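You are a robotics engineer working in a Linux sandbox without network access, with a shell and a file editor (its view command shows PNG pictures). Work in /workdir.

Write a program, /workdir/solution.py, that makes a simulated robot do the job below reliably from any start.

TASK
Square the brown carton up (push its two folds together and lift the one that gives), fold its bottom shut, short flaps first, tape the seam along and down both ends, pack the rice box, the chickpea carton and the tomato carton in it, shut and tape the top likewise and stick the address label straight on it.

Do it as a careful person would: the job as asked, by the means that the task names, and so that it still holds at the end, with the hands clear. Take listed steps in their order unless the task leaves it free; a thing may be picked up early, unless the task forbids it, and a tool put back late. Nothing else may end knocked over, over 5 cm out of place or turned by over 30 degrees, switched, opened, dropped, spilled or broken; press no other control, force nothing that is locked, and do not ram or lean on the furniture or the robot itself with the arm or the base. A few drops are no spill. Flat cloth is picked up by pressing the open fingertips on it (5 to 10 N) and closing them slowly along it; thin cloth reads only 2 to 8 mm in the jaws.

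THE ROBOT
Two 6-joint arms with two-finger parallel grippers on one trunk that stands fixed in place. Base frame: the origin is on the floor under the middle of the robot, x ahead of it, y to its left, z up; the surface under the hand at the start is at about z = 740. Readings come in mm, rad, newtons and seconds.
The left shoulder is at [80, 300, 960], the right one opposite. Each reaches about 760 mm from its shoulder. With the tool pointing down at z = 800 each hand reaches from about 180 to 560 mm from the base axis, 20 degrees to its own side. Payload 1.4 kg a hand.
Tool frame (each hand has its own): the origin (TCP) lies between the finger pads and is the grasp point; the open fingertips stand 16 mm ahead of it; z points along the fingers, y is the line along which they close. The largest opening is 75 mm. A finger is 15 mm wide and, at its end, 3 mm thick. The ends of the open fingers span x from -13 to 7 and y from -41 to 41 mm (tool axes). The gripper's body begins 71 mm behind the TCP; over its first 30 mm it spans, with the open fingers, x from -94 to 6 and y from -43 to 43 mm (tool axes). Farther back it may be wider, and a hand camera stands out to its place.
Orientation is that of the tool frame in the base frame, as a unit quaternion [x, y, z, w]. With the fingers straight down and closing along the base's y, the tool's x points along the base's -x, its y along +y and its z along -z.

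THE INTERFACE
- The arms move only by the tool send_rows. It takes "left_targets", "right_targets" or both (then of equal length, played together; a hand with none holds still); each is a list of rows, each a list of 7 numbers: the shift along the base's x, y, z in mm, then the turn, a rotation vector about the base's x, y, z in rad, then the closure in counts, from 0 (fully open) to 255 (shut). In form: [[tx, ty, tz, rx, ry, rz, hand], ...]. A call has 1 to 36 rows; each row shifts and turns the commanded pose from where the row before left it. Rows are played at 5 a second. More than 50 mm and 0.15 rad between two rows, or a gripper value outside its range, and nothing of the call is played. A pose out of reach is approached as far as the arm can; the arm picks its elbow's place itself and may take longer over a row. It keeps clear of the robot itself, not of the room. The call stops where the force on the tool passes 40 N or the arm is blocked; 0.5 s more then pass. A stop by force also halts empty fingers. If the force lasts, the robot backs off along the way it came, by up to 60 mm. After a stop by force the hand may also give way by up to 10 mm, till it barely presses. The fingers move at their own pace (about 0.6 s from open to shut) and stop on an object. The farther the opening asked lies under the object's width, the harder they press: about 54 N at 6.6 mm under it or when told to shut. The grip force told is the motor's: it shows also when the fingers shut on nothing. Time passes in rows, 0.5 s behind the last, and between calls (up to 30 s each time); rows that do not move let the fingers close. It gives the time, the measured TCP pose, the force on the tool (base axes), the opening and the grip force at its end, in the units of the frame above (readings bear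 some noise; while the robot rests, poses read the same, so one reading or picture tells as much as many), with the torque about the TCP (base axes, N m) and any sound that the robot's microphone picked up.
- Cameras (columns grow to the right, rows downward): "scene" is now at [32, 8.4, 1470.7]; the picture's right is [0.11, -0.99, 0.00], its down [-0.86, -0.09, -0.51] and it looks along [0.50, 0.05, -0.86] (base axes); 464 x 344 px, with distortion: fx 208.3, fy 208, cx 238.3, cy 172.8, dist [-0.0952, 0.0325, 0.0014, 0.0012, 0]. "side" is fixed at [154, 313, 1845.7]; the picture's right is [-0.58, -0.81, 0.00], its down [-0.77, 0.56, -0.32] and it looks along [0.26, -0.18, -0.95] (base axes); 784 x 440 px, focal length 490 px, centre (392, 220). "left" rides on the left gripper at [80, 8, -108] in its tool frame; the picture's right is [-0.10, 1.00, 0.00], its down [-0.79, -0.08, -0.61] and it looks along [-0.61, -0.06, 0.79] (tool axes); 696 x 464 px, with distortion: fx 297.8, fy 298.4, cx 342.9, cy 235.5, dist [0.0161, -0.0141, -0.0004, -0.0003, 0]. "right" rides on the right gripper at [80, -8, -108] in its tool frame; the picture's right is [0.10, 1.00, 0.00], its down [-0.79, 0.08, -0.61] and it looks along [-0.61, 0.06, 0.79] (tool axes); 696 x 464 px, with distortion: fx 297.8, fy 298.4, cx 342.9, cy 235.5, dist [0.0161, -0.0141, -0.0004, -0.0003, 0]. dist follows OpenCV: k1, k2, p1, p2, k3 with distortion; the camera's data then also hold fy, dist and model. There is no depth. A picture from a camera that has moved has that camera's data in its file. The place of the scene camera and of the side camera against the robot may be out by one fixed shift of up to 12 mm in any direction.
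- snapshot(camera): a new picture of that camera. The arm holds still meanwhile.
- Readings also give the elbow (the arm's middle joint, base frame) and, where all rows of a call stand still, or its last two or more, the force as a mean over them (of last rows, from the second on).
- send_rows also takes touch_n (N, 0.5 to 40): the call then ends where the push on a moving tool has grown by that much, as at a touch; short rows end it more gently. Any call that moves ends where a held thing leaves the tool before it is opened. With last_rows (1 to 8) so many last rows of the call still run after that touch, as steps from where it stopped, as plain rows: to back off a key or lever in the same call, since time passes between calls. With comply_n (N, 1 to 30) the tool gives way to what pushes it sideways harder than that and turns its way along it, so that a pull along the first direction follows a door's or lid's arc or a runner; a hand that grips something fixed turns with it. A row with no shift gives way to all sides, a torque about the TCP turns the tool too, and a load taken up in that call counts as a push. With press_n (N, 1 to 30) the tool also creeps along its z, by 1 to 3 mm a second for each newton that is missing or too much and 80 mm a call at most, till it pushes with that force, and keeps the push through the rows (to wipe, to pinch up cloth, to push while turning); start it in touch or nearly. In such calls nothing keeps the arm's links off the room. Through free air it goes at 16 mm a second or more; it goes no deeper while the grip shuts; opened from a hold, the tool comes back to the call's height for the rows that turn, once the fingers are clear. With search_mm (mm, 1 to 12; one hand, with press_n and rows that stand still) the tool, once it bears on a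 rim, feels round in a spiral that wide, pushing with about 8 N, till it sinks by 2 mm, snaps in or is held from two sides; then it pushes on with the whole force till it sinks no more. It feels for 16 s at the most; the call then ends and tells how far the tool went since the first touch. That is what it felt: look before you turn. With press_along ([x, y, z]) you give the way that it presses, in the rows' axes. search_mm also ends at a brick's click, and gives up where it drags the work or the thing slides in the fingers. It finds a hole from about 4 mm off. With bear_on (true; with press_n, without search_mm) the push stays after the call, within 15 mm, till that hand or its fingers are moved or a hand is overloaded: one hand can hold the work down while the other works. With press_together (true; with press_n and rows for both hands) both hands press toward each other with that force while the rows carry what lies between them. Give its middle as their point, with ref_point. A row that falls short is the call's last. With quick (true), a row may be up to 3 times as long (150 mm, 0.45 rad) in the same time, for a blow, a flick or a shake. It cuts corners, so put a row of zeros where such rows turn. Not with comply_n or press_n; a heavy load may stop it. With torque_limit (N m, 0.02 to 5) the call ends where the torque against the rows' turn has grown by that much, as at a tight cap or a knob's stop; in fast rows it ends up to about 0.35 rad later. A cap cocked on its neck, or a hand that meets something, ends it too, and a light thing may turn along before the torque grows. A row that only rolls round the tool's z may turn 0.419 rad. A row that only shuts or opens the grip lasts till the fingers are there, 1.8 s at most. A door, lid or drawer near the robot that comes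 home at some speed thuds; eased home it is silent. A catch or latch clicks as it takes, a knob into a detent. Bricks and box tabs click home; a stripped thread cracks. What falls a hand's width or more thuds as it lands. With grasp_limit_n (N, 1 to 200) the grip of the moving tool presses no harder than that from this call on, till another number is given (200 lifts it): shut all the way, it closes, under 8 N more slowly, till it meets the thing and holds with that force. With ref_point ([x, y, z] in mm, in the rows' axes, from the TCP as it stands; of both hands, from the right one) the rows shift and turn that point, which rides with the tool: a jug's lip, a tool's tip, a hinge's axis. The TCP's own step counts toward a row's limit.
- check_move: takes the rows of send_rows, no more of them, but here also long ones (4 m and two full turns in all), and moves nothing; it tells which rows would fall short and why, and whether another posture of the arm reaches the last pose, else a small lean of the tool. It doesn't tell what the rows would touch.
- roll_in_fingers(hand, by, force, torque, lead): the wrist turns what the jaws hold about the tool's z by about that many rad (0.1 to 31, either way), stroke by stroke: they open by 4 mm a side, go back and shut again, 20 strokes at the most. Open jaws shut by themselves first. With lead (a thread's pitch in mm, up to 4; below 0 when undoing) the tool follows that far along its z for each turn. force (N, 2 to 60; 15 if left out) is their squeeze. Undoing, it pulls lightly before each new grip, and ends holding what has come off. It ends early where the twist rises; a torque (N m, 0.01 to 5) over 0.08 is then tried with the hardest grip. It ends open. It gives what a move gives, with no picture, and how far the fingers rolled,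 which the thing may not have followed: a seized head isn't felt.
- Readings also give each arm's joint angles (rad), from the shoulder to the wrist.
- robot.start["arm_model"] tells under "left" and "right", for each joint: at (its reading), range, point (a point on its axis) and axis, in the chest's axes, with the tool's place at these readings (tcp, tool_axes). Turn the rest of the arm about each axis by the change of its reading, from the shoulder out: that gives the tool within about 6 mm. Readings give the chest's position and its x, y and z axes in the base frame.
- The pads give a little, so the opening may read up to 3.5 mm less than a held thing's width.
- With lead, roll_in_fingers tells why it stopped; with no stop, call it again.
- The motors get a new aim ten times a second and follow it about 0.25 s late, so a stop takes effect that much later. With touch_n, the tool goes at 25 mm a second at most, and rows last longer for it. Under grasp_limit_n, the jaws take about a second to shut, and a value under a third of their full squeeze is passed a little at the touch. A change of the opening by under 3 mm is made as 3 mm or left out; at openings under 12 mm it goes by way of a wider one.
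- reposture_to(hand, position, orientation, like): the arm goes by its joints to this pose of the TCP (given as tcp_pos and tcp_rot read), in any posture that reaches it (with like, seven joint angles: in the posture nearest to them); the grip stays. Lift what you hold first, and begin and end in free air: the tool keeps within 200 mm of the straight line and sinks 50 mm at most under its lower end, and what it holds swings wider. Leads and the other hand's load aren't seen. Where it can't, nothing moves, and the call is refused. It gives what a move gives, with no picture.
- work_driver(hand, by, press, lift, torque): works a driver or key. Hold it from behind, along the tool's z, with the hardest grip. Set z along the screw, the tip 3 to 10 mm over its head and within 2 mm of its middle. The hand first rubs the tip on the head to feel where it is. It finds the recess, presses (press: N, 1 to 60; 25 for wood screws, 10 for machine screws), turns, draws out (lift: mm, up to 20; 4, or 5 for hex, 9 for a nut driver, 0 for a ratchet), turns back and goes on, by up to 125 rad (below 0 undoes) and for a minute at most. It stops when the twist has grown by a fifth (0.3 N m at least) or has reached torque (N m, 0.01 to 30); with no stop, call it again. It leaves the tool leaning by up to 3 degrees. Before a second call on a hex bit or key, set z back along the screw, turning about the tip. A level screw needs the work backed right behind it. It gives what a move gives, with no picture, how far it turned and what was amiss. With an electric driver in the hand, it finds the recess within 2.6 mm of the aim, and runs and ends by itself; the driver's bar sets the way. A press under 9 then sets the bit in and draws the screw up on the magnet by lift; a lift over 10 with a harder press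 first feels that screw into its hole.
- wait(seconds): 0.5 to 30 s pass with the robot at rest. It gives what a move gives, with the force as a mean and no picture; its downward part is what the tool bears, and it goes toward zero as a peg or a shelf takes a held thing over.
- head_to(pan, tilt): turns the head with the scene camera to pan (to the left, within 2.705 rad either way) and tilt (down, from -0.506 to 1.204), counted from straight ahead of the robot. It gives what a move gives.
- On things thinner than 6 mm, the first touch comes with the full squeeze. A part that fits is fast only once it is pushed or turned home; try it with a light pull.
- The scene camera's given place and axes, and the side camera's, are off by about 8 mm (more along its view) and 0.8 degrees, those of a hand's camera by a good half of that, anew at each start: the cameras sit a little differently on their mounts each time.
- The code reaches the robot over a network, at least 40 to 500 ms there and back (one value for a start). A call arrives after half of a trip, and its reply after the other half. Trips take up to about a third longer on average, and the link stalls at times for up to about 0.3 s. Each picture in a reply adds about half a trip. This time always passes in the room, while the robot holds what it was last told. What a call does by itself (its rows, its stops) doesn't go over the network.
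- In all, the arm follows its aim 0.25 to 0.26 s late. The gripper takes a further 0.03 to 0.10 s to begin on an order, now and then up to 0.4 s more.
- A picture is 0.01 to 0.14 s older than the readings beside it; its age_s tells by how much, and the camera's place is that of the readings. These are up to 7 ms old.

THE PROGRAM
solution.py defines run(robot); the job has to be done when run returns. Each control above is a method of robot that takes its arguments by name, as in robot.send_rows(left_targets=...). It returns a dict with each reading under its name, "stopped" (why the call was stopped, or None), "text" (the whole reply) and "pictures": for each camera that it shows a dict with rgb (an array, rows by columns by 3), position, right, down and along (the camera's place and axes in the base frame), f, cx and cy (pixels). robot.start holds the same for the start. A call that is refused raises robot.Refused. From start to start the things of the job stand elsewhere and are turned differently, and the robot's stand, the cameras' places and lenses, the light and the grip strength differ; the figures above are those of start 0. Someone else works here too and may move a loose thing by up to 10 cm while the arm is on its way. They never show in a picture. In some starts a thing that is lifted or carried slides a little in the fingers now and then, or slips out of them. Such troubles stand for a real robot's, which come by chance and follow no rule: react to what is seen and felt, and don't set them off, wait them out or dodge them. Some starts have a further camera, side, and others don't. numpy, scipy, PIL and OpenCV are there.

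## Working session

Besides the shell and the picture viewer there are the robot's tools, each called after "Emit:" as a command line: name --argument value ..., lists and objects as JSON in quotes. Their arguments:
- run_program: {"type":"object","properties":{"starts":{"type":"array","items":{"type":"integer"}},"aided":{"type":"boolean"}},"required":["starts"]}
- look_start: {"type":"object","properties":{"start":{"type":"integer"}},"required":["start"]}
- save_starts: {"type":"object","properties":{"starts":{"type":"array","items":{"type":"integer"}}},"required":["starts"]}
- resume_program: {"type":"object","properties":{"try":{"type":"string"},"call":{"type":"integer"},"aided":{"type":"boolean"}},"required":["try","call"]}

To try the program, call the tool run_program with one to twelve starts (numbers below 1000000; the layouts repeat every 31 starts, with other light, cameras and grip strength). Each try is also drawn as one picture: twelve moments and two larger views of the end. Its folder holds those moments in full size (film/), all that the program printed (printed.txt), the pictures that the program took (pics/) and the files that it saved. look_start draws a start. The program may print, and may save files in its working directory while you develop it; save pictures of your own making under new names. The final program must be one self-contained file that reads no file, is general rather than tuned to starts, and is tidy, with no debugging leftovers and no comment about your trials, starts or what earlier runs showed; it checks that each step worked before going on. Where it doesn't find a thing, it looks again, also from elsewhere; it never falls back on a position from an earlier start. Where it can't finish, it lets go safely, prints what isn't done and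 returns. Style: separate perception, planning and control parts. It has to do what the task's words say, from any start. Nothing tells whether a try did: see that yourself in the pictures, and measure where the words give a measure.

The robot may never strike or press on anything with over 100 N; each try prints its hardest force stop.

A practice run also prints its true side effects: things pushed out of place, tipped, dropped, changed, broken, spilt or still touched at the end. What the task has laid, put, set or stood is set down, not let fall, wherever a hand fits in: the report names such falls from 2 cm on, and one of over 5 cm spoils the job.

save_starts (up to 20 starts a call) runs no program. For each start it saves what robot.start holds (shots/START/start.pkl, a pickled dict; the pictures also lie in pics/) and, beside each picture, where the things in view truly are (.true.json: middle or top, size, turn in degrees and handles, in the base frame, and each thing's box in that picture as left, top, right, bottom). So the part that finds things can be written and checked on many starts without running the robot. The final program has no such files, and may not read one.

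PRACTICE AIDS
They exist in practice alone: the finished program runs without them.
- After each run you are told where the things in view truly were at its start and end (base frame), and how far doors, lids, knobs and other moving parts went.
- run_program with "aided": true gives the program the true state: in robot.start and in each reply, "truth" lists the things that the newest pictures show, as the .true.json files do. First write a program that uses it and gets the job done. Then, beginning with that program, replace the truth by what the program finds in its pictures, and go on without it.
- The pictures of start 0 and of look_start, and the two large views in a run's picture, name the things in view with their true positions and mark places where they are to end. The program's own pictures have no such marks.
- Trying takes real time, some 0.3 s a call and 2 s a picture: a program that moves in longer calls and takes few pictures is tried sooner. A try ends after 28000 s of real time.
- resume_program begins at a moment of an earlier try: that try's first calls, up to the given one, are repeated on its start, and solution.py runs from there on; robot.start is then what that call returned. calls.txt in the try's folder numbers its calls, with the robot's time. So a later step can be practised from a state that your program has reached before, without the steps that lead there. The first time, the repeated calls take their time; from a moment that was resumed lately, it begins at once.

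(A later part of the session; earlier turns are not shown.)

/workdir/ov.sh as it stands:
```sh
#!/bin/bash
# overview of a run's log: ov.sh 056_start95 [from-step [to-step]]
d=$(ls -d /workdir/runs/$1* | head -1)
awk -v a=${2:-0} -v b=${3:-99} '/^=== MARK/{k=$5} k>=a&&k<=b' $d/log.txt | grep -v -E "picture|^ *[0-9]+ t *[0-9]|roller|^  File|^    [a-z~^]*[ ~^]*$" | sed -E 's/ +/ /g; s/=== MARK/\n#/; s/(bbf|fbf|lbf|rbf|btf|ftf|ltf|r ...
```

```bash
cd /workdir; ./ov.sh 073 0 99 1500
```

```text
|# 82 step 3 stand it bottom up t 149| Standing 0.26| moved=False tip 0 [477. 19.4] 88.9 skew 15 (7500 0.73 0.97) (7500 0.73 0.97) ERR [ 4.2 30.5] 1.4 miss 29 lw=73 rw=73| tilt [5, 5] h 139 turn 5 lw=89 rw=89| tilt [25] h 174 turn 25 lw=88 rw=88| tilt [45] h 193 turn 45 lw=87 rw=87| tilt [65] h 187 turn 65 lw=87 rw=87| tilt [85] h 163 turn 85 lw=87 rw=87| tilt [90] h 136 turn 90 lw=85 rw=85| tilt [90] h 132 turn 90 lw=85 rw=85| spans [237 237 237 237 236 236 236 237]| faces 90 0.76 0.0 -0.01| faces 0 0.72 -0.0 0.0| C=0 tip 90 [437.4 -4.8] 92.3 skew 3 (9150 0.82 0.91) (8584 0.85 0.37) ERR [5.3 2.7] 1.3 miss 5 lw=85 rw=85
# 103 step 4 fold the short bottom flaps t 176| Creasing 1.0| moved=False tip 90 [437.8 -4.7] 92.5 skew 4 (9178 0.82 0.93) (9178 0.82 0.93) ERR [5.8 1.2] 1.4 miss 4 lw=85 rw=85| peek [-1.6 -3.9] -1.6 tilt 90 lbf=172 lw=86 rbf=146 rw=86| peek [-11. -3.4] -2.2 tilt 90 lbf=153 lw=85 rbf=172 rw=85| C=0 tip 90 [441.4 -8.3] 87.7 (8858 0.87 0.84) ERR [7.4 2. ] -2.1 miss 2 lbf=102 lw=87 rbf=103 rw=87
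# 117 step 5 fold the long bottom flaps t 209| Carrying 1.0| moved=False tip 90 [441.2 -8. ] 88.5 (8519 0.83 0.87) (8519 0.83 0.87) ERR [7.2 3.1] -1.4 miss 2 lbf=102 lw=87 rbf=103 rw=87| spans [243 243 243 244 243]| C=0 tip 90 [ 459.1 -113.2] 98.4 (8656 0.85 0.94) ERR [8.5 1.7] 0.5 miss 2 lbf=102 lw=87 rbf=102 rw=87| Bending 1.0| moved=False tip 90 [ 458.5 -112.8] 98.2 (8623 0.84 0.89) (8623 0.84 0.89) ERR [8.1 1.8] 0.4 miss 2 lbf=102 lw=87 rbf=102 rw=87| peek [ 0.7 -3.1] -0.2 tilt 90 lbf=97 lw=87 rbf=98 rw=87| peek [-0.9 -4.4] 0.6 tilt 90 fbf=70 lbf=92 lw=88 rbf=94 rw=88| C=0 tip 90 [ 464. -113.] 98.1 (40.0, 0.0) (8019 0.78 0.84) (7882 0.77 0.81) ERR [8.5 1. ] -0.7 miss 1 fbf=35 rbf=94 rw=87| Folding 0.99| moved=False tip 90 [ 462. -112.] 98.5 (40.0, 0.0) (4792 0.81 0.90) (4792 0.81 0.90) ERR [7. 3.5] 0.1 miss 2 fbf=35 lbf=92 lw=87 rbf=94 rw=87| peek [-1.3 -8.3] -0.6 tilt 90 fbf=90 ftf=3 lbf=92 lw=87 rbf=94 rw=87| C=0 tip 90 [ 471.4 -111.5] 96.2 (50.0, 0.0) (7883 0.78 0.94) ERR [8.8 1.1] -0.7 miss 1 fbf=49 rbf=94 rw=87| Bending 1.0| moved=False tip 90 [ 471.2 -111.5] 96.3 (50.0, 0.0) (7959 0.79 0.95) (7959 0.79 0.95) ERR [8.8 2.5] -0.4 miss 2 fbf=49 lbf=92 lw=87 rbf=94 rw=87| peek [-0.7 -7.2] -0.2 tilt 90 fbf=49 lbf=92 lw=87 rbf=94 rw=87| peek [ 0.7 -5.4] 0.3 tilt 89 bbf=74 fbf=49 lbf=92 lw=87 rbf=94 rw=87| C=0 tip 90 [ 475.7 -110.2] 96.4 (50.0, 40.0) (6604 0.78 0.87) (5394 0.54 0.65) ERR [8.2 0.4] -0.5 miss 1 fbf=49 rbf=94 rw=87| Folding 0.73| moved=False tip 90 [ 475.8 -11
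# 172 step 6 tape the bottom t 326| saw tape [ 461 -626 30] [0.83] ERR [ 4.7 -0.5 -0. ] 1| C=0 tip 90 [ 456.3 -111.5] 99.8 (50.0, 50.0) (6374 0.75 0.89) ERR [5.2 1.1] 0.3 miss 1 fbf=49 rbf=94 rw=87| Taking 0.68| saw tape [ 450 -622 32] [0.55, 0.83] ERR [-5.6 4.2 -2.1] 3| saw tape [ 451 -622 32] [0.58, 0.79] ERR [-5.1 4.3 -3.7] 3| Taping 0.82| ROLLER seen [-196.1 5.9 -175.8] 0.79 true [-191.3 9.4 -174. ] carton off [-1.5 -5.7] -0.6| ROLLER seen [-165.4 -0.5 0.7] 1.15 true [-160.9 5.7 -0.5] carton off [-1.5 -5.8] -0.7| ROLLER seen [-122.2 5.6 12. ] 1.29 true [-118.2 13.6 12.7] carton off [-1.8 -9.9] -0.7| peek [-1.8 -9.9] -0.4 tilt 90 bbf=90 fbf=90 ftf=3 lbf=93 lw=87 rbf=94| ROLLER seen [-40.4 8.8 12. ] 1.22 true [-39.6 10.9 13.2] carton off [-1.5 -5.8] -0.4| ROLLER seen [10. 2.5 12. ] 1.3 true [11.3 6.1 13. ] carton off [-1.5 -5.8] -0.4| ROLLER seen [59.4 3.9 12. ] 1.35 true [59.6 4.4 12.4] carton off [-1.5 -5.8] -0.4| ROLLER seen [102.9 6. 12. ] 1.2 true [104.2 5.6 10.8] carton off [-1.5 -5.9] -0.5| NO RIP| cut: snap| rests -2.2999929919217266| saw tape [ 465 -633 29] [0.82] ERR [ 5.3 0.1 -0. ] 2| faces 90 1.36 0.34 -0.0| C=0 tip 90 [ 449.5 -127.9] 106.5 (6902 0.82 0.85) (6737 0.78 0.77) ERR [ 4.9 -1.4] 0.4 miss 1 fbf=90 rbf=94 | taped 1.0
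# 240 step 7 turn the carton over t 468| Turning 0.64| Carrying 0.99| moved=False tip 90 [ 449.6 -127.6] 106.2 (7020 0.83 0.87) (7020 0.83 0.87) ERR [4.8 1. ] 0.5 miss 2 bbf=90 fbf=90 lbf=92 lw=87 rbf=94 | spans [243 243 243 242 242 242]| C=0 tip 90 [406. 1.1] 90.1 (7072 0.82 0.90) ERR [4.3 2.2] -0.4 miss 2 bbf=90 fbf=90 lbf=92 lw=87 rbf=94 rw=87| Carrying 0.98| moved=False tip 90 [405.7 1.2] 90.3 (6983 0.81 0.89) (6983 0.81 0.89) ERR [4. 2.4] -0.2 miss 2 bbf=90 fbf=90 lbf=92 lw=87 rbf=94 rw=87| tilt [96] h 158 turn 15 bbf=90 fbf=90 lbf=92 lw=87 rbf=94 rw=87| tilt [110] h 188 turn 35 bbf=90 fbf=90 lbf=92 lw=87 rbf=93 rw=87| tilt [178, 177] h 218 turn 55 bbf=90 fbf=90 lbf=90 lw=87 rbf=92 | tilt [180, 180] h 199 turn 55 bbf=90 fbf=90 lbf=90 lw=87 rbf=92 | SLIP [243.7 243.3 243.6 243.8 202.9]| faces 90 1.34 -0.01 -0.0| faces 180 1.34 -0.01 0.0| faces 270 1.34 -0.01 0.01| faces 360 1.34 -0.01 0.0| C=1 tip 180 [339.7 18.8] 87.8 (5076 0.72 0.86) (5171 0.75 1.00) (5167 0.75 0.99) (5171 0.75 1.00) ERR [1.2 4.6] 0.2 miss 3 bbf=90 fbf=90 lbf=90 lw=87 rbf=92 | faces 90 1.4 -0.01 -0.01| faces 180 1.4 -0.01 0.01| faces 270 1.4 -0.01 0.01| faces 360 1.4 -0.01 0.01| C=1 tip 270 [297.8 20.2] 87.6 (4791 0.68 0.72) (4883 0.71 1.00) (4887 0.71 1.00) (4883 0.71 1.00) ERR [7.7 0.3] 7.3 miss 122 lw=87 |!!! Dropped('the carton has left the hands')| Carrying 0.99| moved=False tip 180 [339.2 19. ] 87.6 (5073 0.73 1.00) (5073 0.73 1.00) ERR [0.7 4.8] 0.0 miss 3 bbf=90 fbf=90 lbf=90 lw=87 rbf=92 | span
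# 302 step 8 spread the short top flaps t 550| Spreading 1.0| moved=False tip 270 [443.1 -3.5] 88.3 (6044 0.87 0.99) (6044 0.87 0.99) ERR [ 5.1 -1.5] -0.6 miss 1 bbf=90 fbf=90 lbf=90 lw=87 rbf=92 rw=87| faces 270 0.79 0.02 -0.0| C=0 tip 270 [442.5 -3.5] 89.3 (7391 0.73 0.91) (6452 0.79 0.56) ERR [6.1 0.6] 0.0 miss 1 rtf=-32
# 310 step 9 pack the rice box t 572| saw rice [417 447 -59] [0.81] ERR [ 5.8 6.9 -0. ] 1| C=0 tip 270 [442.5 -3.5] 89.3 (7394 0.74 0.91) ERR [6.1 0.5] -0.0 miss 1 rtf=-32| Packing 0.94| saw rice [410 430 -60] [0.84, 0.96] ERR [-0.7 -9.6 -3. ] 0| saw rice [411 431 -60] [0.86, 0.95] ERR [-0.3 -8.8 -3.5] 0| moved=False tip 270 [442.9 -3.7] 88.8 (7641 0.79 0.87) (7641 0.79 0.87) ERR [5.2 1.3] -0.4 miss 2 bbf=90 fbf=90 lbf=90 ltf=-33 lw=87 rbf=92| rests 2.3446385995998753| share rice box 0.122
# 329 step 10 pack the chickpea carton t 605| saw chic [ 365 306 -149] [0.86] ERR [ 2.6 4. -0. ] 0| C=0 tip 270 [442.9 -3.7] 89.3 (7712 0.77 0.90) ERR [5.5 0.4] 0.0 miss 1 rtf=-32| Packing 0.97| saw chic [ 370 306 -150] [0.8, 0.74] ERR [ 8.5 3.9 -0.8] 0| saw chic [ 357 298 -150] [0.81, 1.0] ERR [-5.2 -3.6 -1.4] 0| moved=False tip 270 [443.3 -3.7] 88.9 (7860 0.82 0.88) (7860 0.82 0.88) ERR [5.1 1.3] -0.4 miss 2 bbf=90 fbf=90 lbf=89 ltf=-33 lw=87 rbf=89| rests 5.795898470029442| share chickpea carton 0.102
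# 348 step 11 pack the tomato carton t 639| saw toma [ 386 -480 -140] [0.85] ERR [ 5. -1.8 -0. ] -1| C=0 tip 270 [442.8 -3.5] 89.3 (7702 0.77 0.90) ERR [5.4 0.6] -0.0 miss 1 rtf=-32| Packing 0.99| saw toma [ 381 -482 -135] [0.83, 0.94] ERR [ 0. -4. -1.7] 2| saw toma [ 381 -481 -135] [0.83, 0.92] ERR [-0. -3.4 -1.6] 2| moved=False tip 270 [442.9 -4.4] 89.1 (7733 0.79 0.90) (7733 0.79 0.90) ERR [5.1 0.6] -0.1 miss 2 bbf=90 fbf=90 lbf=89 ltf=-33 rbf=89 rtf=-32 rw=87| rests -1.2999999999999545| share tomato carton 0.164
# 367 step 12 shut the top t 670| Creasing 1.0| moved=False tip 270 [443. -3.7] 89.2 (7694 0.78 0.88) (7694 0.78 0.88) ERR [5. 0.9] 0.1 miss 2 fbf=90 lbf=89 ltf=-33 lw=87 rbf=89 rtf=-32 rw=87| Folding 0.86| peek [-1.4 -4.8] -0.2 tilt 90 bbf=90 fbf=90 lbf=89 ltf=172 lw=87 rbf=89 rtf=97 rw=87| peek [-1.6 -4.9] -0.1 tilt 90 bbf=90 btf=48 fbf=90 lbf=89 ltf=94 rbf=89 rtf=97 rw=87| peek [-1.6 -4.9] -0.1 tilt 90 bbf=90 btf=90 fbf=90 lbf=89 ltf=94 rbf=89 rtf=90 rw=87| C=0 tip 270 [443.1 -5. ] 89.3 (50.0, 0.0) (5849 0.77 0.89) | Bending 0.91| moved=False tip 270 [443.2 -4.9] 89.4 (50.0, 0.0) (5967 0.78 0.90) (5967 0.78 0.90) ERR [5. 0.1] 0.1 miss 2 bbf=90 btf=48 fbf=90 lbf=89 ltf=94 lw=87 rtf=88| peek [-0.1 -6.2] 0.5 tilt 90 bbf=90 btf=48 fbf=90 lbf=89 ltf=94 lw=87 rbf=89 rtf=88| peek [ 0.9 -8. ] 1.4 tilt 90 bbf=90 btf=48 fbf=90 ftf=73 lbf=89 ltf=94 lw=87 rbf=89 rtf=88| C=0 tip 270 [440.9 -4.7] 89.9 (50.0, 40.0) (4551 0.76 0.90) (2974 0.39 0.60) | Folding 0.89| moved=False tip 270 [441. -4.5] 89.8 (50.0, 40.0) (4537 0.75 0.90) (4537 0.75 0.90) ERR [5.3 0. ] -0.4 miss 2 bbf=90 btf=48 fbf=90 ftf=36 lbf=89 ltf=94 lw=87 rbf=89 rtf=88| peek [ 0.2 -5.1] 0.3 tilt 90 bbf=90 btf=48 fbf=90 ftf=90 lbf=89 ltf=94 lw=87 rbf=89 rtf=90| C=0 tip 270 [439.8 -4.5] 90.1 (50.0, 50.0) (4455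 0.73 0.91) 
# 411 step 13 tape the top t 762| Carrying 1.0| moved=False tip 270 [439.8 -4.8] 90.2 (50.0, 50.0) (4604 0.76 0.91) (4604 0.76 0.91) ERR [ 4.2 -0.4] 0.0 miss 2 bbf=90 btf=48 fbf=90 ftf=49 lbf=89 ltf=94 lw=87 rbf=89 rtf=88 rw=87| spans [241 242 242 242 242]| C=0 tip 270 [ 461.5 -114.1] 94.9 (50.0, 50.0) (4828 0.82 0.93) ERR [4.2 1.8] 0.2 miss 3 bbf=90 btf=48 ftf=49 lbf=89 ltf=94 lw=87 rbf=89 rtf=88 rw=87| saw tape [ 465 -633 29] [0.83] ERR [ 5.5 0.2 -0. ] 2| C=0 tip 270 [ 461.6 -114.8] 95.1 (50.0, 50.0) (4648 0.78 0.94) ERR [4.6 1.5] 0.3 miss 3 btf=48 rtf=88 rw=87| Taking 0.32| saw tape [ 455 -627 31] [0.55, 0.83] ERR [-4.7 5.5 -2.4] 4| saw tape [ 457 -627 31] [0.57, 0.77] ERR [-3.3 6.1 -3.5] 4| Taping 0.72| ROLLER seen [-197.6 5.6 -92.5] 1.31 true [-194.5 7.8 -90.5] carton off [-0.3 -4.4] -0.2| ROLLER seen [-163.1 0.3 1.3] 1.06 true [-161.7 4.1 0.1] carton off [-0.3 -4.1] -0.1|!!! Failure('the tape has parted')| rests -0.8999971781468048| saw tape [ 475 -639 29] [0.83] ERR [ 5.7 -0.9 -0. ] 1| Moving 0.46| saw tape [ 469 -636 29] [0.73, 0.89] ERR [-0.1 1.9 -6. ] 2| saw tape [ 471 -634 29] [0.67, 0.95] ERR [ 1.9 4.1 -7.1] 2| rests -5.399995744786111| saw tape [ 468 -625 30] [0.84] ERR [ 5.2 0.1 -0. ] 2| C=0 tip 270 [ 461.7 -114.5] 95.0 (50.0, 50.0) (4676 0.79 0.93) ERR [5.2 0.3] 0.3 miss 1 rtf=88 rw=87| Taking 0.48| saw tape [ 458 -620 32] [0.55, 0.83] ERR [-4.8 4.8 -2.2] 4| saw tape [ 459 -620 32] [0.57, 0.78] ERR [-4.3 5.1 -3.4] 4| Taping 0.71| ROLLER seen [-204.7 8.6 -92.5] 
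```

```bash
cd /workdir && ls && wc -l src/* dev.py e.py e_full.py && cp -r src src_v6 && cat e.py e_full.py ov.sh lg.sh mk.sh
```

```text
__pycache__
dev.py
dry.py
dryall.sh
e.py
e1.py
e_full.py
e_gun.py
e_r.py
ed.py
exp_head.py
kin.py
lg.sh
lib.py
mk.sh
ov.sh
p1.py
p2.py
p3.py
p4.py
p5.py
pics
plib.py
ptest.py
rl.sh
runs
shots
show.py
solution.py
src
src_old
src_v2
src_v3
src_v4
src_v5
start0
t1.py
t10.py
t11.py
t12.py
t13.py
t14.py
t15.py
t16.py
t17.py
t18.py
t19.py
t2.py
t20.py
t21.py
t22.py
t23.py
t24.py
t25.py
t26.py
t27.py
t28.py
t29.py
t3.py
t30.py
t31.py
t32.py
t33.py
t34.py
t35.py
t36.py
t37.py
t38.py
t39.py
t4.py
t40.py
t41.py
t42.py
t43.py
t44.py
t45.py
t46.py
t47.py
t48.py
t49.py
t5.py
t6.py
t60.py
t61.py
t62.py
t63.py
t64.py
t65.py
t66.py
t67.py
t68.py
t69.py
t7.py
t70.py
t8.py
t9.py
tools_mont.py
v
   133 src/00_base.py
   174 src/05_camera.py
   138 src/10_shapes.py
   171 src/12_things.py
   308 src/14_eyes.py
   621 src/15_plans.py
   166 src/20_control.py
   686 src/30_job.py
    16 src/40_run.py
   159 dev.py
     4 e.py
     2 e_full.py
  2578 total
def exp(robot):
    J, k = resume(robot, '069_start148', 82)
    DEV['tilts'] = 1
    steps(J, k)
def exp(robot):
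    steps(Job(robot), tries=1 if DRY else 3)
#!/bin/bash
# overview of a run's log: ov.sh 056_start95 [from-step [to-step]]
d=$(ls -d /workdir/runs/$1* | head -1)
awk -v a=${2:-0} -v b=${3:-99} '/^=== MARK/{k=$5} k>=a&&k<=b' $d/log.txt | grep -v -E "picture|^ *[0-9]+ t *[0-9]|roller|^  File|^    [a-z~^]*[ ~^]*$" | sed -E 's/ +/ /g; s/=== MARK/\n#/; s/(bbf|fbf|lbf|rbf|btf|ftf|ltf|rtf)=-?[0-2]\b ?//g; s/bw=[0-9]+ ?//; s/ carton tip/C/; s/ tilt 0//; s/ plan / /' | tr '\n' '|' | sed 's/||#/\n#/g' | cut -c1-${4:-700}; echo
#!/bin/bash
d=$(ls -d /workdir/runs/${1:-}* | tail -1); grep -v "picture" $d/log.txt | cut -c1-${2:-230}
#!/bin/bash
cd /workdir; cat src/*.py dev.py e.py > solution.py; python3 -m py_compile solution.py
```

```bash
cd /workdir && cat src/30_job.py
```

```text
# ---------------------------------------------------------------- control: the steps of the job

class Job:
    """Each step looks first at what is there, so that it can be tried again."""

    def __init__(self, robot):
        self.room = Room()
        self.hands = Hands(robot, self.room)
        self.eyes = Eyes(self.hands, self.room)
        self.holding = {}  # hand: the thing's name, the grasp and where the thing was taken
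        self.packing = {}  # the grasp and the pitch of each item that has been on its way into the carton
        self.gun_home = self.workplace = self.turning = None

    def steps(self):
        return [("find the things", self.survey),
                ("make room", self.make_room),
                ("square the carton", self.square),
                ("stand it bottom up", self.stand),
                ("fold the short bottom flaps", self.fold_short),
                ("fold the long bottom flaps", self.fold_long),
                ("tape the bottom", self.tape),
                ("turn the carton over", self.turn_over),
                ("spread the short top flaps", self.spread),
                *[("pack the " + name, lambda name=name: self.pack(name)) for name in ITEMS],
                ("shut the top", self.shut_top),
                ("tape the top", self.tape),
                ("stick the label on", self.label)]

    def persist(self, step, tries=3):
        """Tries a step again where it fails; a slip counts as half a try."""
        while True:
            try:
                return step()
            except (Failure, self.hands.robot.Refused) as failure:
                print('!!!', repr(failure))  # DEV
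                tries -= 0.5 if isinstance(failure, Dropped) else 1
                if tries <= 0:
                    raise
                self.let_go()

    def let_go(self):
        """Puts back what the hands hold, takes them away, and looks for what fell from them."""
        H = self.hands
        for hand in HANDS:
            p, R = H.pose(hand)
            if np.linalg.norm(p - REST[hand][0]) > 30:
                H.go(hand, (p - R[:, 2] * 20 + EZ * 35, R), speed=80)
                H.settle(hand)
        for hand in HANDS:
            if len(H.held[hand]):
                with contextlib.suppress(Dropped):
                    self.put(hand, self.holding[hand][2])
        self.rest(*HANDS)
        while self.holding:
            name, _, self.room.poses[name] = self.holding.popitem()[1]
            self.eyes.on_table(name)

    def rest(self, *hands):
        for hand in hands:
            if np.linalg.norm(self.hands.pose(hand)[0] - REST[hand][0]) > 30:
                self.hands.settle(hand)
                self.hands.move(hand, REST[hand])

    def survey(self):
        for hand in HANDS:
            if hand not in self.eyes.mounts:
                self.eyes.check_hand(hand)
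        self.rest(*HANDS)
        self.eyes.survey()

    # ---- things in one hand

    def reach_for(self, name, planner):
        """Brings the hand over a thing, looking twice on the way. Gives the plan and the tool's pose for the grasp."""
        H, hand = self.hands, HAND_FOR[name]
        H.set_opening(hand, 60 if name == GUN else 75)
        for _ in range(3):
            plan = planner().checked()
            H.move(hand, raised(compose(self.room.poses[name], plan.grasp), 75))
            seen = self.eyes.close_up(hand, name)
            if seen is not None:
                H.go(hand, raised(compose(seen, plan.grasp), 48), speed=120, rest=1)
                H.settle(hand)
                seen = self.eyes.close_up(hand, name)
            if seen is not None:
                return plan, compose(seen, plan.grasp)
            self.rest(hand)
            self.eyes.find(name)
        raise Failure("the %s is not under the hand" % name)

    def pick(self, name, planner):
        """Takes a thing by the grasp of a plan, which is made anew if the thing is not where it was. Gives the plan."""
        H, room, hand = self.hands, self.room, HAND_FOR[name]
        plan, tool = self.reach_for(name, planner)
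        reached = H.go(hand, raised(tool, 35), tool, speed=80, rest=1)
        width = H.grip(hand, 0, rest=4, grasp_limit_n=200 if name == GUN else 35) if reached else 0
        if name in ITEMS and abs(width + 1 - room.sizes[name][2]) < 5:
            room.lay_on_side(name)
        elif abs(width + 1 - 2 * room.parts(name)[0].half[1]) < 7:
            if name == GUN and self.gun_home is None:
                self.gun_home = room.poses[GUN]
            self.holding[hand] = name, plan.grasp, room.poses.pop(name)
            p, R = inverse(plan.grasp)
            H.load(hand, room.spheres(name, (p, R)), [(EZ * GUN_WEIGHT, p + R @ GUN_MASS_CENTRE) if name == GUN else (EZ * 2.5, p)])
            H.go(hand, raised(tool, 70), speed=120)
            return plan
        H.grip(hand, 75)
        H.go(hand, raised(tool, 75))
        raise Failure("the %s is not in the fingers as it should be" % name)

    def set_down(self, hand, tool, opening):
        """Lowers what the hand holds till it rests, and opens."""
        H = self.hands
        H.go(hand, raised(tool, 12), speed=120, rest=1)
        H.settle(hand)
        H.go(hand, raised(tool, -22), touch_n=4)
        print('   rests', H.pose(hand)[0][2] - tool[0][2])  # DEV
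        H.load(hand)
        H.set_opening(hand, opening)
        H.go(hand, H.pose(hand), rest=3)
        del self.holding[hand]

    def put(self, hand, place):
        H, (name, grasp, _) = self.hands, self.holding[hand]
        tool = compose(place, grasp)
        H.move(hand, raised(tool, 65))
        self.set_down(hand, tool, 60 if name == GUN else 75)
        self.room.poses[name] = place
        H.go(hand, raised(tool, 75), speed=150)
        H.settle(hand)

    def relocate(self, name, planner):
        self.put(HAND_FOR[name], self.pick(name, planner).place)
        self.rest(HAND_FOR[name])
        self.eyes.find(name)

    def clear_away(self, name, keep_clear):
        room = self.room
        if clearance(keep_clear, [part.moved(room.poses[name]) for part in room.parts(name)]) < 12:
            self.relocate(name, lambda: parking(room, name, working_grasps(room, name), keep_clear, for_now=True))

    def make_room(self):
        room = self.room
        self.workplace = fittest((Workplace(room, *place) for place in Workplace.PLACES), 0.5).checked()
        print('   workplace', np.append(self.workplace.flat.centre[:2], self.workplace.flat.psi))  # DEV
        keep_clear = self.workplace.keep_clear
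        self.clear_away(CHICKPEA, keep_clear)
        self.clear_away(RICE, keep_clear)
        try:
            for_gun = parking(room, GUN, [TAPING_GRASP], keep_clear).place
        except Failure:
            for_gun = parking(room.imagined(room.carton, TOMATO), GUN, [TAPING_GRASP], keep_clear, for_now=True).place
        self.clear_away(TOMATO, np.vstack([keep_clear, room.spheres(GUN, for_gun) + vec(0, 0, 0, 20)]))
        self.clear_away(GUN, keep_clear)

    def draw_near(self, name, wanted):
        """Slides a thing that lies out of a grasp's reach towards the arm."""
        H, hand = self.hands, HAND_FOR[name]
        plan = Fetching(self.room, name, wanted).checked()
        H.set_opening(hand, 0)
        H.move(hand, raised(plan.path[0], 50))
        level = self.touch_down(hand, plan.path[0])
        H.go(hand, pressed(raised(plan.path[0], level), plan.PUSH), speed=40, rest=1)
        H.go(hand, *[raised(pose, level) + ([(plan.pull, TIP)],) for pose in plan.path], speed=50, rest=1)
        p, R = H.pose(hand)
        H.go(hand, (p + EZ * 10, plan.path[-1][1]), (p + EZ * 70, plan.path[-1][1]), speed=120)
        self.rest(hand)
        self.eyes.find(name)

    def ready(self, name, wanted):
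        """Looks for a thing and, if none of the wanted grasps can take it there, brings it where one can."""
        room = self.room
        self.eyes.find(name)
        for _ in range(4):
            if best_fitness(room, name, room.poses[name], wanted) > 0.15:
                return
            try:
                parking(room, name, wanted, Workplace.ZONE, for_now=True)
            except Failure:
                self.draw_near(name, wanted)
            else:
                self.relocate(name, lambda: parking(room, name, wanted, Workplace.ZONE, for_now=True))
        raise Failure("the %s cannot be taken" % name)

    def return_gun(self):
        room = self.room
        if self.gun_home is None:
            return
        for shift in range(0, 200, 20):
            place = room.carton.but(xy=room.carton.centre + EY * shift, psi=90 if shift else room.carton.psi)
            if clearance(room.spheres(GUN, self.gun_home), place.parts()) > 35:
                break
        self.bring(place)
        self.rest(*HANDS)
        self.ready(GUN, [g for g in grasps_of(room, GUN) if grasp_fitness(room, GUN, self.gun_home, g) > 0.1] or grasps_of(room, GUN))
        self.relocate(GUN, lambda: Moving(room, GUN, self.gun_home))
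        if np.linalg.norm(room.poses[GUN][0] - self.gun_home[0]) > 30:
            raise Failure("the tape gun is not back in its place")

    # ---- the carton

    def confirm(self, *states):
        """Finds the carton, with the arms out of the way if need be; it has to be in the first of these states."""
        if self.eyes.find_carton(*states) != 0:
            self.rest(*HANDS)
            found = self.eyes.find_carton(*states)
            if found != 0:
                raise Failure("the carton is not to be seen" if found is None else "the carton has not followed")

    def approach(self, planner):
        """Takes the hands to where a plan for the carton begins; plans anew if the carton is not where it was."""
        H = self.hands
        for tried in range(3):
            plan = planner().checked()
            for hand, path in plan.paths.items():
                H.set_opening(hand, plan.opening)
                H.move(hand, path[0])
            if tried == 2 or not self.eyes.carton_moved():
                return plan
            self.rest(*HANDS)
            self.confirm()

    def touch_down(self, hand, pose):
        """Brings a fingertip down on what lies at that pose; gives how much higher its readings are there."""
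        H = self.hands
        H.go(hand, raised(pose, 20), speed=120, rest=1)
        H.settle(hand)
        H.go(hand, raised(pose, -22), touch_n=4)
        return H.pose(hand)[0][2] - pose[0][2]

    def drag(self, goal):
        H = self.hands
        paths = self.approach(lambda: Dragging(self.room, goal)).paths
        level = {h: self.touch_down(h, paths[h][1]) for h in HANDS}
        print('   level', level)  # DEV
        H.play({h: [pressed(raised(pose, level[h]), 6) for pose in paths[h][1:-1]] for h in HANDS}, speed=60, rest=1)
        H.play({h: paths[h][-1:] for h in HANDS}, speed=120)
        H.settle(*HANDS)
        self.confirm(between(self.room.carton, goal, 0.8))

    def square(self):
        H, room = self.hands, self.room
        if not room.carton.flat:
            return
        self.confirm()
        for _ in range(3):
            if room.carton.distance(self.workplace.flat) > 25:
                self.drag(self.workplace.flat)
        plan = self.approach(lambda: Squaring(room))
        left = plan.carton.left
        H.set_opening("right", 4)
        level = self.touch_down("left", plan.outside("left"))
        H.bear("left", raised(plan.outside("left"), level), 3)
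        level = self.touch_down("right", plan.outside("right"))
        H.go("right", raised(plan.outside("right"), level + 2.5))
        H.shift("right", left * (2 * plan.OUTSIDE + 30), touch_n=4)
        drift = {h: H.tip(h) - plan.fold(h, 0) - left * SIDE[h] * 3 for h in HANDS}
        print('   drift', drift, level, 'span', H.span())  # DEV

        def squeeze(*steps, **options):
            H.play({h: [plan.squeezing(h, drift[h], *step) for step in steps] for h in HANDS}, **options)
            print('   span %.1f of %.1f' % (H.span(), plan.span(steps[-1][0])))  # DEV
            if steps[-1][0] < 30 and H.span() < plan.span(steps[-1][0]) - 18:
                raise Failure("a fingertip slipped over its fold")

        for steps in (((0, 0), (0, 5)), ((2, 8), (6, 11)), ((12, 15), (18, 19))):
            squeeze(*steps, speed=15, rest=1)
        squeeze((20, 6), (30, 5), (45, 5), speed=70)
        squeeze((60, 4), (75, 4), (90, 4), speed=70)
        H.go("right", plan.bending(drift["right"], 90, 7), speed=30)
        p, R = H.pose("left")
        H.go("left", (p + EZ * 8, R), (p + left * 40 + EZ * 60, R), speed=120)
        opened = room.carton = plan.carton.but(flat=False, xy=plan.carton.centre + left * (drift["left"] @ left))
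        self.rest("left")
        H.go("right", *[plan.bending(drift["right"], *step) for step in ((100, 7), (110, 6), (120, 5), (plan.BEYOND, 4))],
             speed=60, rest=2)
        H.go("right", *[plan.bending(drift["right"], *step) for step in ((120, 4), (110, 4), (100, 3), (97, 0, 15))], speed=60)
        H.shift("right", EZ * 30 - left * 60, speed=100)
        H.settle("right")
        self.confirm(opened, plan.carton)

    def transfer(self, planner):
        """Clamps the carton between the hands and takes it to the plan's goal."""
        H, plan = self.hands, self.approach(planner)
        (start, end), before = plan.ends, self.room.carton
        H.play(plan.paths, speed=60)
        tumbling = plan.goal.tip != before.tip
        if H.carry([start, raised(start, 5)] + plan.way + [raised(end, k) for k in (4, 0, -2, -4)], plan.force):
            H.play({h: [plan.at(h, raised(end, -4), 6), plan.at(h, end, plan.OUTSIDE + 12)] for h in HANDS}, speed=40)
            H.settle(*HANDS)
            self.confirm(plan.goal, *plan.goal.other_ways_up() * tumbling)
            return
        line, middle = unit(H.tip("left") - H.tip("right")) * vec(1, 1, 0), (H.tip("left") + H.tip("right")) / 2
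        H.play({h: [(H.pose(h)[0] + line * SIDE[h] * 75, H.pose(h)[1])] for h in HANDS}, speed=120, rest=3)
        H.settle(*HANDS)
        states = [c.but(xy=middle, psi=heading(line)) for c in [before] + before.other_ways_up() * tumbling]
        self.eyes.find_carton(*states)
        self.rest(*HANDS)
        self.eyes.find_carton(*states)
        raise Dropped("the carton has left the hands")

    def bring(self, goal):
        for _ in range(2):
            if self.room.carton.distance(goal) > 22:
                self.transfer(lambda: Carrying(self.room, goal))

    def bring_for(self, planner, places, enough):
        """Leaves the carton where it is if a plan fits there, or else brings it to the first place where one does."""
        room = self.room
        cartons = [room.carton] + [room.carton.but(xy=xy, psi=psi) for xy, psi in places if xy[0] > room.edge + 65]
        self.bring(fittest((planner(room.imagined(carton)) for carton in cartons), enough).carton)

    def tumble(self, planner, start, goal):
        """Gives the carton a quarter turn, from where it is if that is about the start and the hands can do it there."""
< truncated lines 317-356 >
...ME), speed=60, rest=1)
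            self.eyes.peek()  # DEV
            H.go(hand, paths[hand][-1], speed=80)
        H.play({h: paths[h][-2:3:-2] + [raised(paths[h][2], 50)] for h in HANDS}, speed=120)
        H.settle(*HANDS)
        self.confirm(room.carton.but(short=Carton.CREASED))

    def fold_long(self):
        room = self.room
        if max(room.carton.long) == 0:
            self.bring_for(Closing, Taping.PLACES, 0.6)
        self.rest(*HANDS)
        for away in (-1, 1):
            if room.carton.long[away > 0] == 0:
                self.bend(away)
            if room.carton.long[away > 0] < Carton.FOLDED:
                plan = self.approach(lambda: Folding(room, away))
                self.hands.go("left", plan.paths["left"][1], *plan.arc, speed=70)
                self.crease(plan)

    def bend(self, away):
        H, plan = self.hands, self.approach(lambda: Bending(self.room, away))
        H.go("left", plan.at(0), speed=60, rest=1)
        width = H.grip("left", 0, rest=4, grasp_limit_n=200)
        self.eyes.peek()  # DEV
        if width > 8:
            H.grip("left", plan.opening)
            H.go("left", plan.at(0, 55), speed=80)
            raise Failure("a long flap is not between the fingers")
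        H.go("left", *[plan.at(angle) for angle in plan.ANGLES], speed=50, rest=2)
        self.eyes.peek()  # DEV
        H.go("left", plan.at(58), plan.at(Carton.BENT), speed=60)
        H.grip("left", 36)
        H.go("left", plan.at(Carton.BENT, 55), speed=80)
        H.settle("left")
        self.rest("left")
        self.confirm(plan.carton.with_long_flap(away, Carton.BENT), plan.carton)

    def crease(self, plan):
        """Presses a long flap home and lets it go."""
        H, pose = self.hands, plan.arc[-1][:2]
        H.bear("left", pose, 10)
        self.eyes.peek()  # DEV
        self.arrived("left", pose, "long")
        if H.pose("left")[0][2] < pose[0][2] - 22:
            raise Failure("a long flap is not under the fingertips")
        H.go("left", pose, raised(pose, 75), speed=120)
        H.settle("left")
        self.rest(*HANDS)
        self.confirm(plan.carton.with_long_flap(plan.away, Carton.FOLDED))

    def spread(self):
        H, room = self.hands, self.room
        if room.carton.short == 0:
            self.bring_for(Filling, Filling.PLACES, 0.6)
        paths = self.approach(lambda: Spreading(room)).paths
        H.play(paths, speed=90, rest=1)
        H.play({h: [raised(paths[h][-2], 20), raised(paths[h][-3], 70)] for h in HANDS}, speed=120)
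        H.settle(*HANDS)
        before, room.carton = room.carton, room.carton.but(short=Carton.SPREAD)
        self.rest(*HANDS)
        self.confirm(room.carton, before)

    def shut_top(self):
        if self.room.carton.long[0] == 0:
            self.fold_over_items()
        self.fold_long()

    def fold_over_items(self):
        """The items leave room to crease the left short flap only; the right one is held till a long flap covers it."""
        H, room = self.hands, self.room
        paths = self.approach(lambda: Creasing(room, np.linspace(-65, 85, 9), 28)).paths
        c = room.carton
        hold, deep = short_flap_path("right", c, [97], 28)[0], short_flap_path("left", c, (100, 118, 135, 152) + Creasing.HOME)
        plan = Folding(room.imagined(c.but(short=Carton.CREASED)), -1, 0, -25, hold).checked()
        H.play(paths, speed=90)
        H.go("right", hold, speed=50)
        H.bear("right", hold, 15)
        self.arrived("right", hold, "short")
        H.go("left", *deep, speed=70, rest=2)
        self.eyes.peek()  # DEV
        H.go("left", *deep[::-1], raised(short_flap_path("left", c, [60])[0], 70), speed=120)
        H.settle("left")
        room.carton = plan.carton
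        H.move("left", plan.paths["left"][0])
        H.go("left", plan.paths["left"][1], speed=70)
        H.play({"left": plan.arc[:4], "right": plan.against(H.goal["right"], 15)[:4]}, speed=70)
        self.eyes.peek()  # DEV
        H.go("right", hold, (hold[0] - hold[1][:, 2] * 140, hold[1]), speed=140)
        H.settle("right")
        H.go("left", *plan.arc[4:], speed=70)
        self.crease(plan)

    # ---- packing

    def pack(self, name):
        H, room, hand = self.hands, self.room, HAND_FOR[name]
        if name in self.packing and not self.eyes.on_table(name) and self.packed(name):
            return
        self.ready(name, working_grasps(room, name))
        self.confirm()
        self.packing[name] = self.pick(name, lambda: Packing(room, name)).choice
        way = Packing.way(room, name, *self.packing[name])
        H.move(hand, way[0])
        if self.eyes.carton_moved():
            raise Failure("the carton is no longer where it was")
        H.go(hand, *way[1:-1], speed=110)
        self.set_down(hand, way[-1], H.opening(hand) + 8)
        H.go(hand, *way[-2:0:-1], speed=120)
        H.settle(hand)
        if not self.packed(name):
            raise Failure("the %s is not in the carton" % name)

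    def packed(self, name):
        """Looks into the carton for an item."""
        hand, c = HAND_FOR[name], self.room.carton
        self.hands.move(hand, Packing.way(self.room, name, *self.packing[name])[1])
        share = self.eyes.share(hand, COLOUR_OF[name], c.inside().corners())
        print('   share', name, round(share, 3))  # DEV
        self.rest(hand)
        if share > 0.02:
            self.room.poses.pop(name, None)
        return share > 0.02

    # ---- tape and label

    def tape(self):
        H, room = self.hands, self.room
        self.bring_for(Taping, Taping.PLACES, 0.5)
        self.rest(*HANDS)
        self.ready(GUN, [TAPING_GRASP])
        self.confirm()
        self.pick(GUN, lambda: Taking(room, GUN, TAPING_GRASP))
        strip = Strip(H, self.eyes, Taping(room).checked())
        strip.run()
        self.put("right", self.holding["right"][2])
        self.rest("right")
        self.eyes.find(GUN)
        self.confirm(room.carton, room.carton.untaped())
        if self.eyes.taped_share() < 0.9:
            raise Failure("the tape does not cover the seam")

    def take_label(self, plan):
        H = self.hands
        H.set_opening("left", 26)
        H.move("left", plan.taking(self.room.poses[FEEDER], 60, 30))
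        label = self.eyes.close_up("left", FEEDER)
        if label is None:
            raise Failure("the label is not before the hand")
        H.go("left", plan.taking(label, 35), speed=80, rest=1)
        H.settle("left")
        label = self.eyes.close_up("left", FEEDER) or label
        for back in (0, 5, 9):
            H.go("left", plan.taking(label, back), speed=50, rest=1)
            if H.grip("left", 0, grasp_limit_n=20) < 2:
                break
            H.grip("left", 26)
        H.go("left", plan.taking(label, back, 25), speed=30)
        H.go("left", plan.taking(label, back, 90), speed=60)
        if self.eyes.share("left", "white", FEEDER_PARTS[1].moved(label).corners()) > 0.5:
            H.grip("left", 26)
            raise Failure("the label has not come off")

    def label(self):
        H, room = self.hands, self.room
        self.confirm()
        if self.eyes.find_label() is not None:
            return
        self.eyes.find(FEEDER)
        plan = Labelling(room).checked()
        self.take_label(plan)
        H.move("left", plan.laying(100))
        H.go("left", plan.laying(70, -13), speed=60, rest=1)
        H.settle("left")
        H.picture("scene")  # DEV
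        H.go("left", *[plan.laying(z, -13 * min(z / 48, 1) ** 2) for z in (60, 45, 30, 15, 6)], speed=40)
        H.picture("scene")  # DEV
        H.set_opening("right", 0)
        H.move("right", raised(plan.pressing(-35, 0), 40))
        level = self.touch_down("right", plan.pressing(-35, 0))
        H.go("right", pressed(raised(plan.pressing(-35, 0), level), 5), speed=40)
        H.grip("left", 14)
        H.go("left", plan.laying(8, 30), speed=20)
        H.go("left", plan.laying(40, 80), speed=80)
        self.rest("left")
        H.picture("scene")  # DEV
        for spot in ((-42, 22), (-42, -22), (0, -22), (0, 22), (42, 22), (42, -22)):
            H.shift("right", EZ * 22, speed=100)
            H.go("right", raised(plan.pressing(*spot), level + 12), speed=100)
            H.go("right", raised(plan.pressing(*spot), level - 12), touch_n=4)
            H.goal["right"] = H.pose("right")
        H.shift("right", EZ * 50, speed=100)
        self.rest("right")
        self.confirm()
        if self.eyes.find_label() is None:
            raise Failure("the label is not on the carton")


class Strip:
    """Lays one strip of tape with the gun that the right hand holds."""
    RIGHT_WALL, TOP, LEFT_WALL = (7.0, 0), (0, 9.0), (-7.0, 0)  # the roller's push to the left and down

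    def __init__(self, hands, eyes, plan):
        self.hands, self.eyes, self.plan = hands, eyes, plan

    def run(self):
        H = self.hands
        self.begin()
        try:
            self.first_half()
            self.second_half()
        except Failure:
            H.settle("right")
            H.go("right", self.plan.off(H.pose("right")), speed=120)
            raise
        self.cut()

    def roll(self, *steps, **options):
        self.hands.go("right", *[self.plan.at(*step) for step in steps], **options)
        roller(self, self.plan)  # DEV
        if "snap" in self.hands.heard():
            raise Failure("the tape has parted")

    def miss(self, along, height):
        return self.plan.roller(self.hands.pose("right")) - vec(along, 0, height)

    def correct(self, axis, along, height):
        """Corrects the roller's readings on one axis by the place where it is known to touch; gives by how much."""
        miss = self.miss(along, height)
        self.plan.offset[axis] += miss[axis]
        if abs(self.plan.offset[axis] - self.plan.USUAL_OFFSET[axis]) > 33 or np.linalg.norm(miss) > 42:
            raise Failure("the roller is not on the carton")
        return abs(miss[axis])

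    def feel(self, axis, step):
        """Pushes the roller against the carton till it stays where it is expected."""
        for _ in range(3):
            self.roll(step, speed=30, rest=1)
            if self.correct(axis, *step[:2]) < 8:
                return
        raise Failure("the carton gives way to the roller")

    def line_up(self):
        """Corrects the roller's readings by where it is seen."""
        plan = self.plan
        roller = plan.roller(self.hands.pose("right"))
        seen = self.eyes.find_roller(plan.carton, plan.carton.point(*roller + EZ * plan.carton.rim))
        if seen is not None:
            plan.offset[:2] += roller[:2] - seen

    def begin(self):
        """Finds the roller's height on the table, holds the long flaps down and sets the roller in line with the seam."""
        H, plan = self.hands, self.plan
        along, height, nose = plan.beside
        H.move("right", plan.at(along, height + 60, nose)[:2])
        self.roll((along, height + 18, nose), speed=80, rest=1)
        H.settle("right")
        self.roll((along, height - 35, nose), touch_n=4)
        self.correct(2, along, height)
        self.line_up()
        self.roll((along, height + 30, nose), (-plan.WALL - 45, 10, nose), speed=100)
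        H.set_opening("left", 75)
        H.move("left", plan.on_seam(80, 56))
        H.go("left", plan.on_seam(48, 47), *[pressed(plan.on_seam(z, tilt), force) for z, tilt, force in
                                             ((25, 42, 4), (2, 40, 10))], speed=50)
        H.bear("left", plan.on_seam(0, 40), 16)
        self.roll((-plan.WALL - 22, 0, nose), speed=80, rest=1)
        self.line_up()

    def lay(self, start, end, speed):
        """Rolls on to the end, and once more from the start and harder if the tape is not heard to run."""
        self.roll(end, speed=speed, rest=1)
        if "rip" not in self.hands.heard():
            print('   NO RIP')  # DEV
            self.roll(*[(*step[:3], np.multiply(step[3], 1.4)) for step in (start, end)], speed=speed, rest=1)

    def first_half(self):
        H, plan, r = self.hands, self.plan, ROLLER_RADIUS
        wall, tail, nose, corner = -plan.WALL, -plan.TAIL, plan.FIRST_NOSE, -Carton.END + 15
        self.roll((wall - 22, 0, nose), (wall - 22, tail, nose), speed=80, rest=1)
        self.roll((wall + 6, tail, nose), speed=30)
        self.feel(0, (wall, tail, nose, self.RIGHT_WALL))
        self.lay((wall, tail, nose, self.RIGHT_WALL), (wall, -12, nose, self.RIGHT_WALL), 22)
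        self.roll((wall, -6, nose, (4, 0)), (wall, -2, nose, (1, 0)), speed=30)
        for height in (r + 12, r + 24):
            self.roll((wall - 2, height, nose), (corner - 8, height - 2, nose), speed=40, rest=1)
            if self.miss(corner - 8, height)[0] > -9:
                break
        self.feel(2, (corner, r, nose, self.TOP))
        self.line_up()
        self.lay((corner, r, nose, self.TOP), self.stop(0), 40)
        self.eyes.peek()  # DEV
        H.go("left", plan.on_seam(5, 40), plan.on_seam(60, 50), speed=100)
        H.settle("left")
        H.room.carton = plan.carton.taped()
        H.move("left", REST["left"])

    def stop(self, k):
        along, nose = self.plan.stops[k]
        return along, ROLLER_RADIUS, nose, self.TOP

    def second_half(self):
        H, plan, r = self.hands, self.plan, ROLLER_RADIUS
        end, wall, level = Carton.END, plan.WALL, plan.level
        self.roll(self.stop(1), speed=60)
        for k in range(1, len(plan.stops)):
            if k > 1:
                self.lay(self.stop(k - 1), self.stop(k), 50)
            self.feel(2, self.stop(k))
            self.line_up()
        H.set_opening("left", 0)
        H.move("left", raised(plan.hold, 35))
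        H.go("left", plan.hold, pressed(plan.hold, 15), speed=50, rest=1)
        self.roll((end - 6, r, level, self.TOP), speed=30)
        self.roll((end - 4, r, level, (0, 1)), (wall + 10, r + 2, level), (wall + 12, -22, level - 6), speed=40)
        self.roll((wall - 6, -22, level - 6), speed=30)
        self.feel(0, (wall, -22, level - 6, self.LEFT_WALL))
        self.lay((wall, -12, level - 4, self.LEFT_WALL), (wall, -plan.TAIL, level - 16, self.LEFT_WALL), 22)
        self.roll((wall, -plan.TAIL - np.clip(self.miss(wall, -plan.TAIL)[2], 0, 20), level - 16, self.LEFT_WALL), speed=22)
        self.roll((wall + 10, -plan.TAIL, level - 16), speed=40)
        H.go("left", plan.hold, raised(plan.hold, 35), speed=100)
        H.settle("left")
        H.move("left", REST["left"])

    def cut(self):
        """Drawn away from the wall, the tape parts at the blade."""
        wall, tail = self.plan.WALL, self.plan.TAIL
        self.hands.go("right", *[self.plan.at(*step) for step in (
            (wall + 20, -tail, 50), (wall + 60, 20 - tail, 35), (wall + 60, 70, 20))], speed=120)
        print('   cut:', self.hands.heard())  # DEV
        self.hands.settle("right")
```

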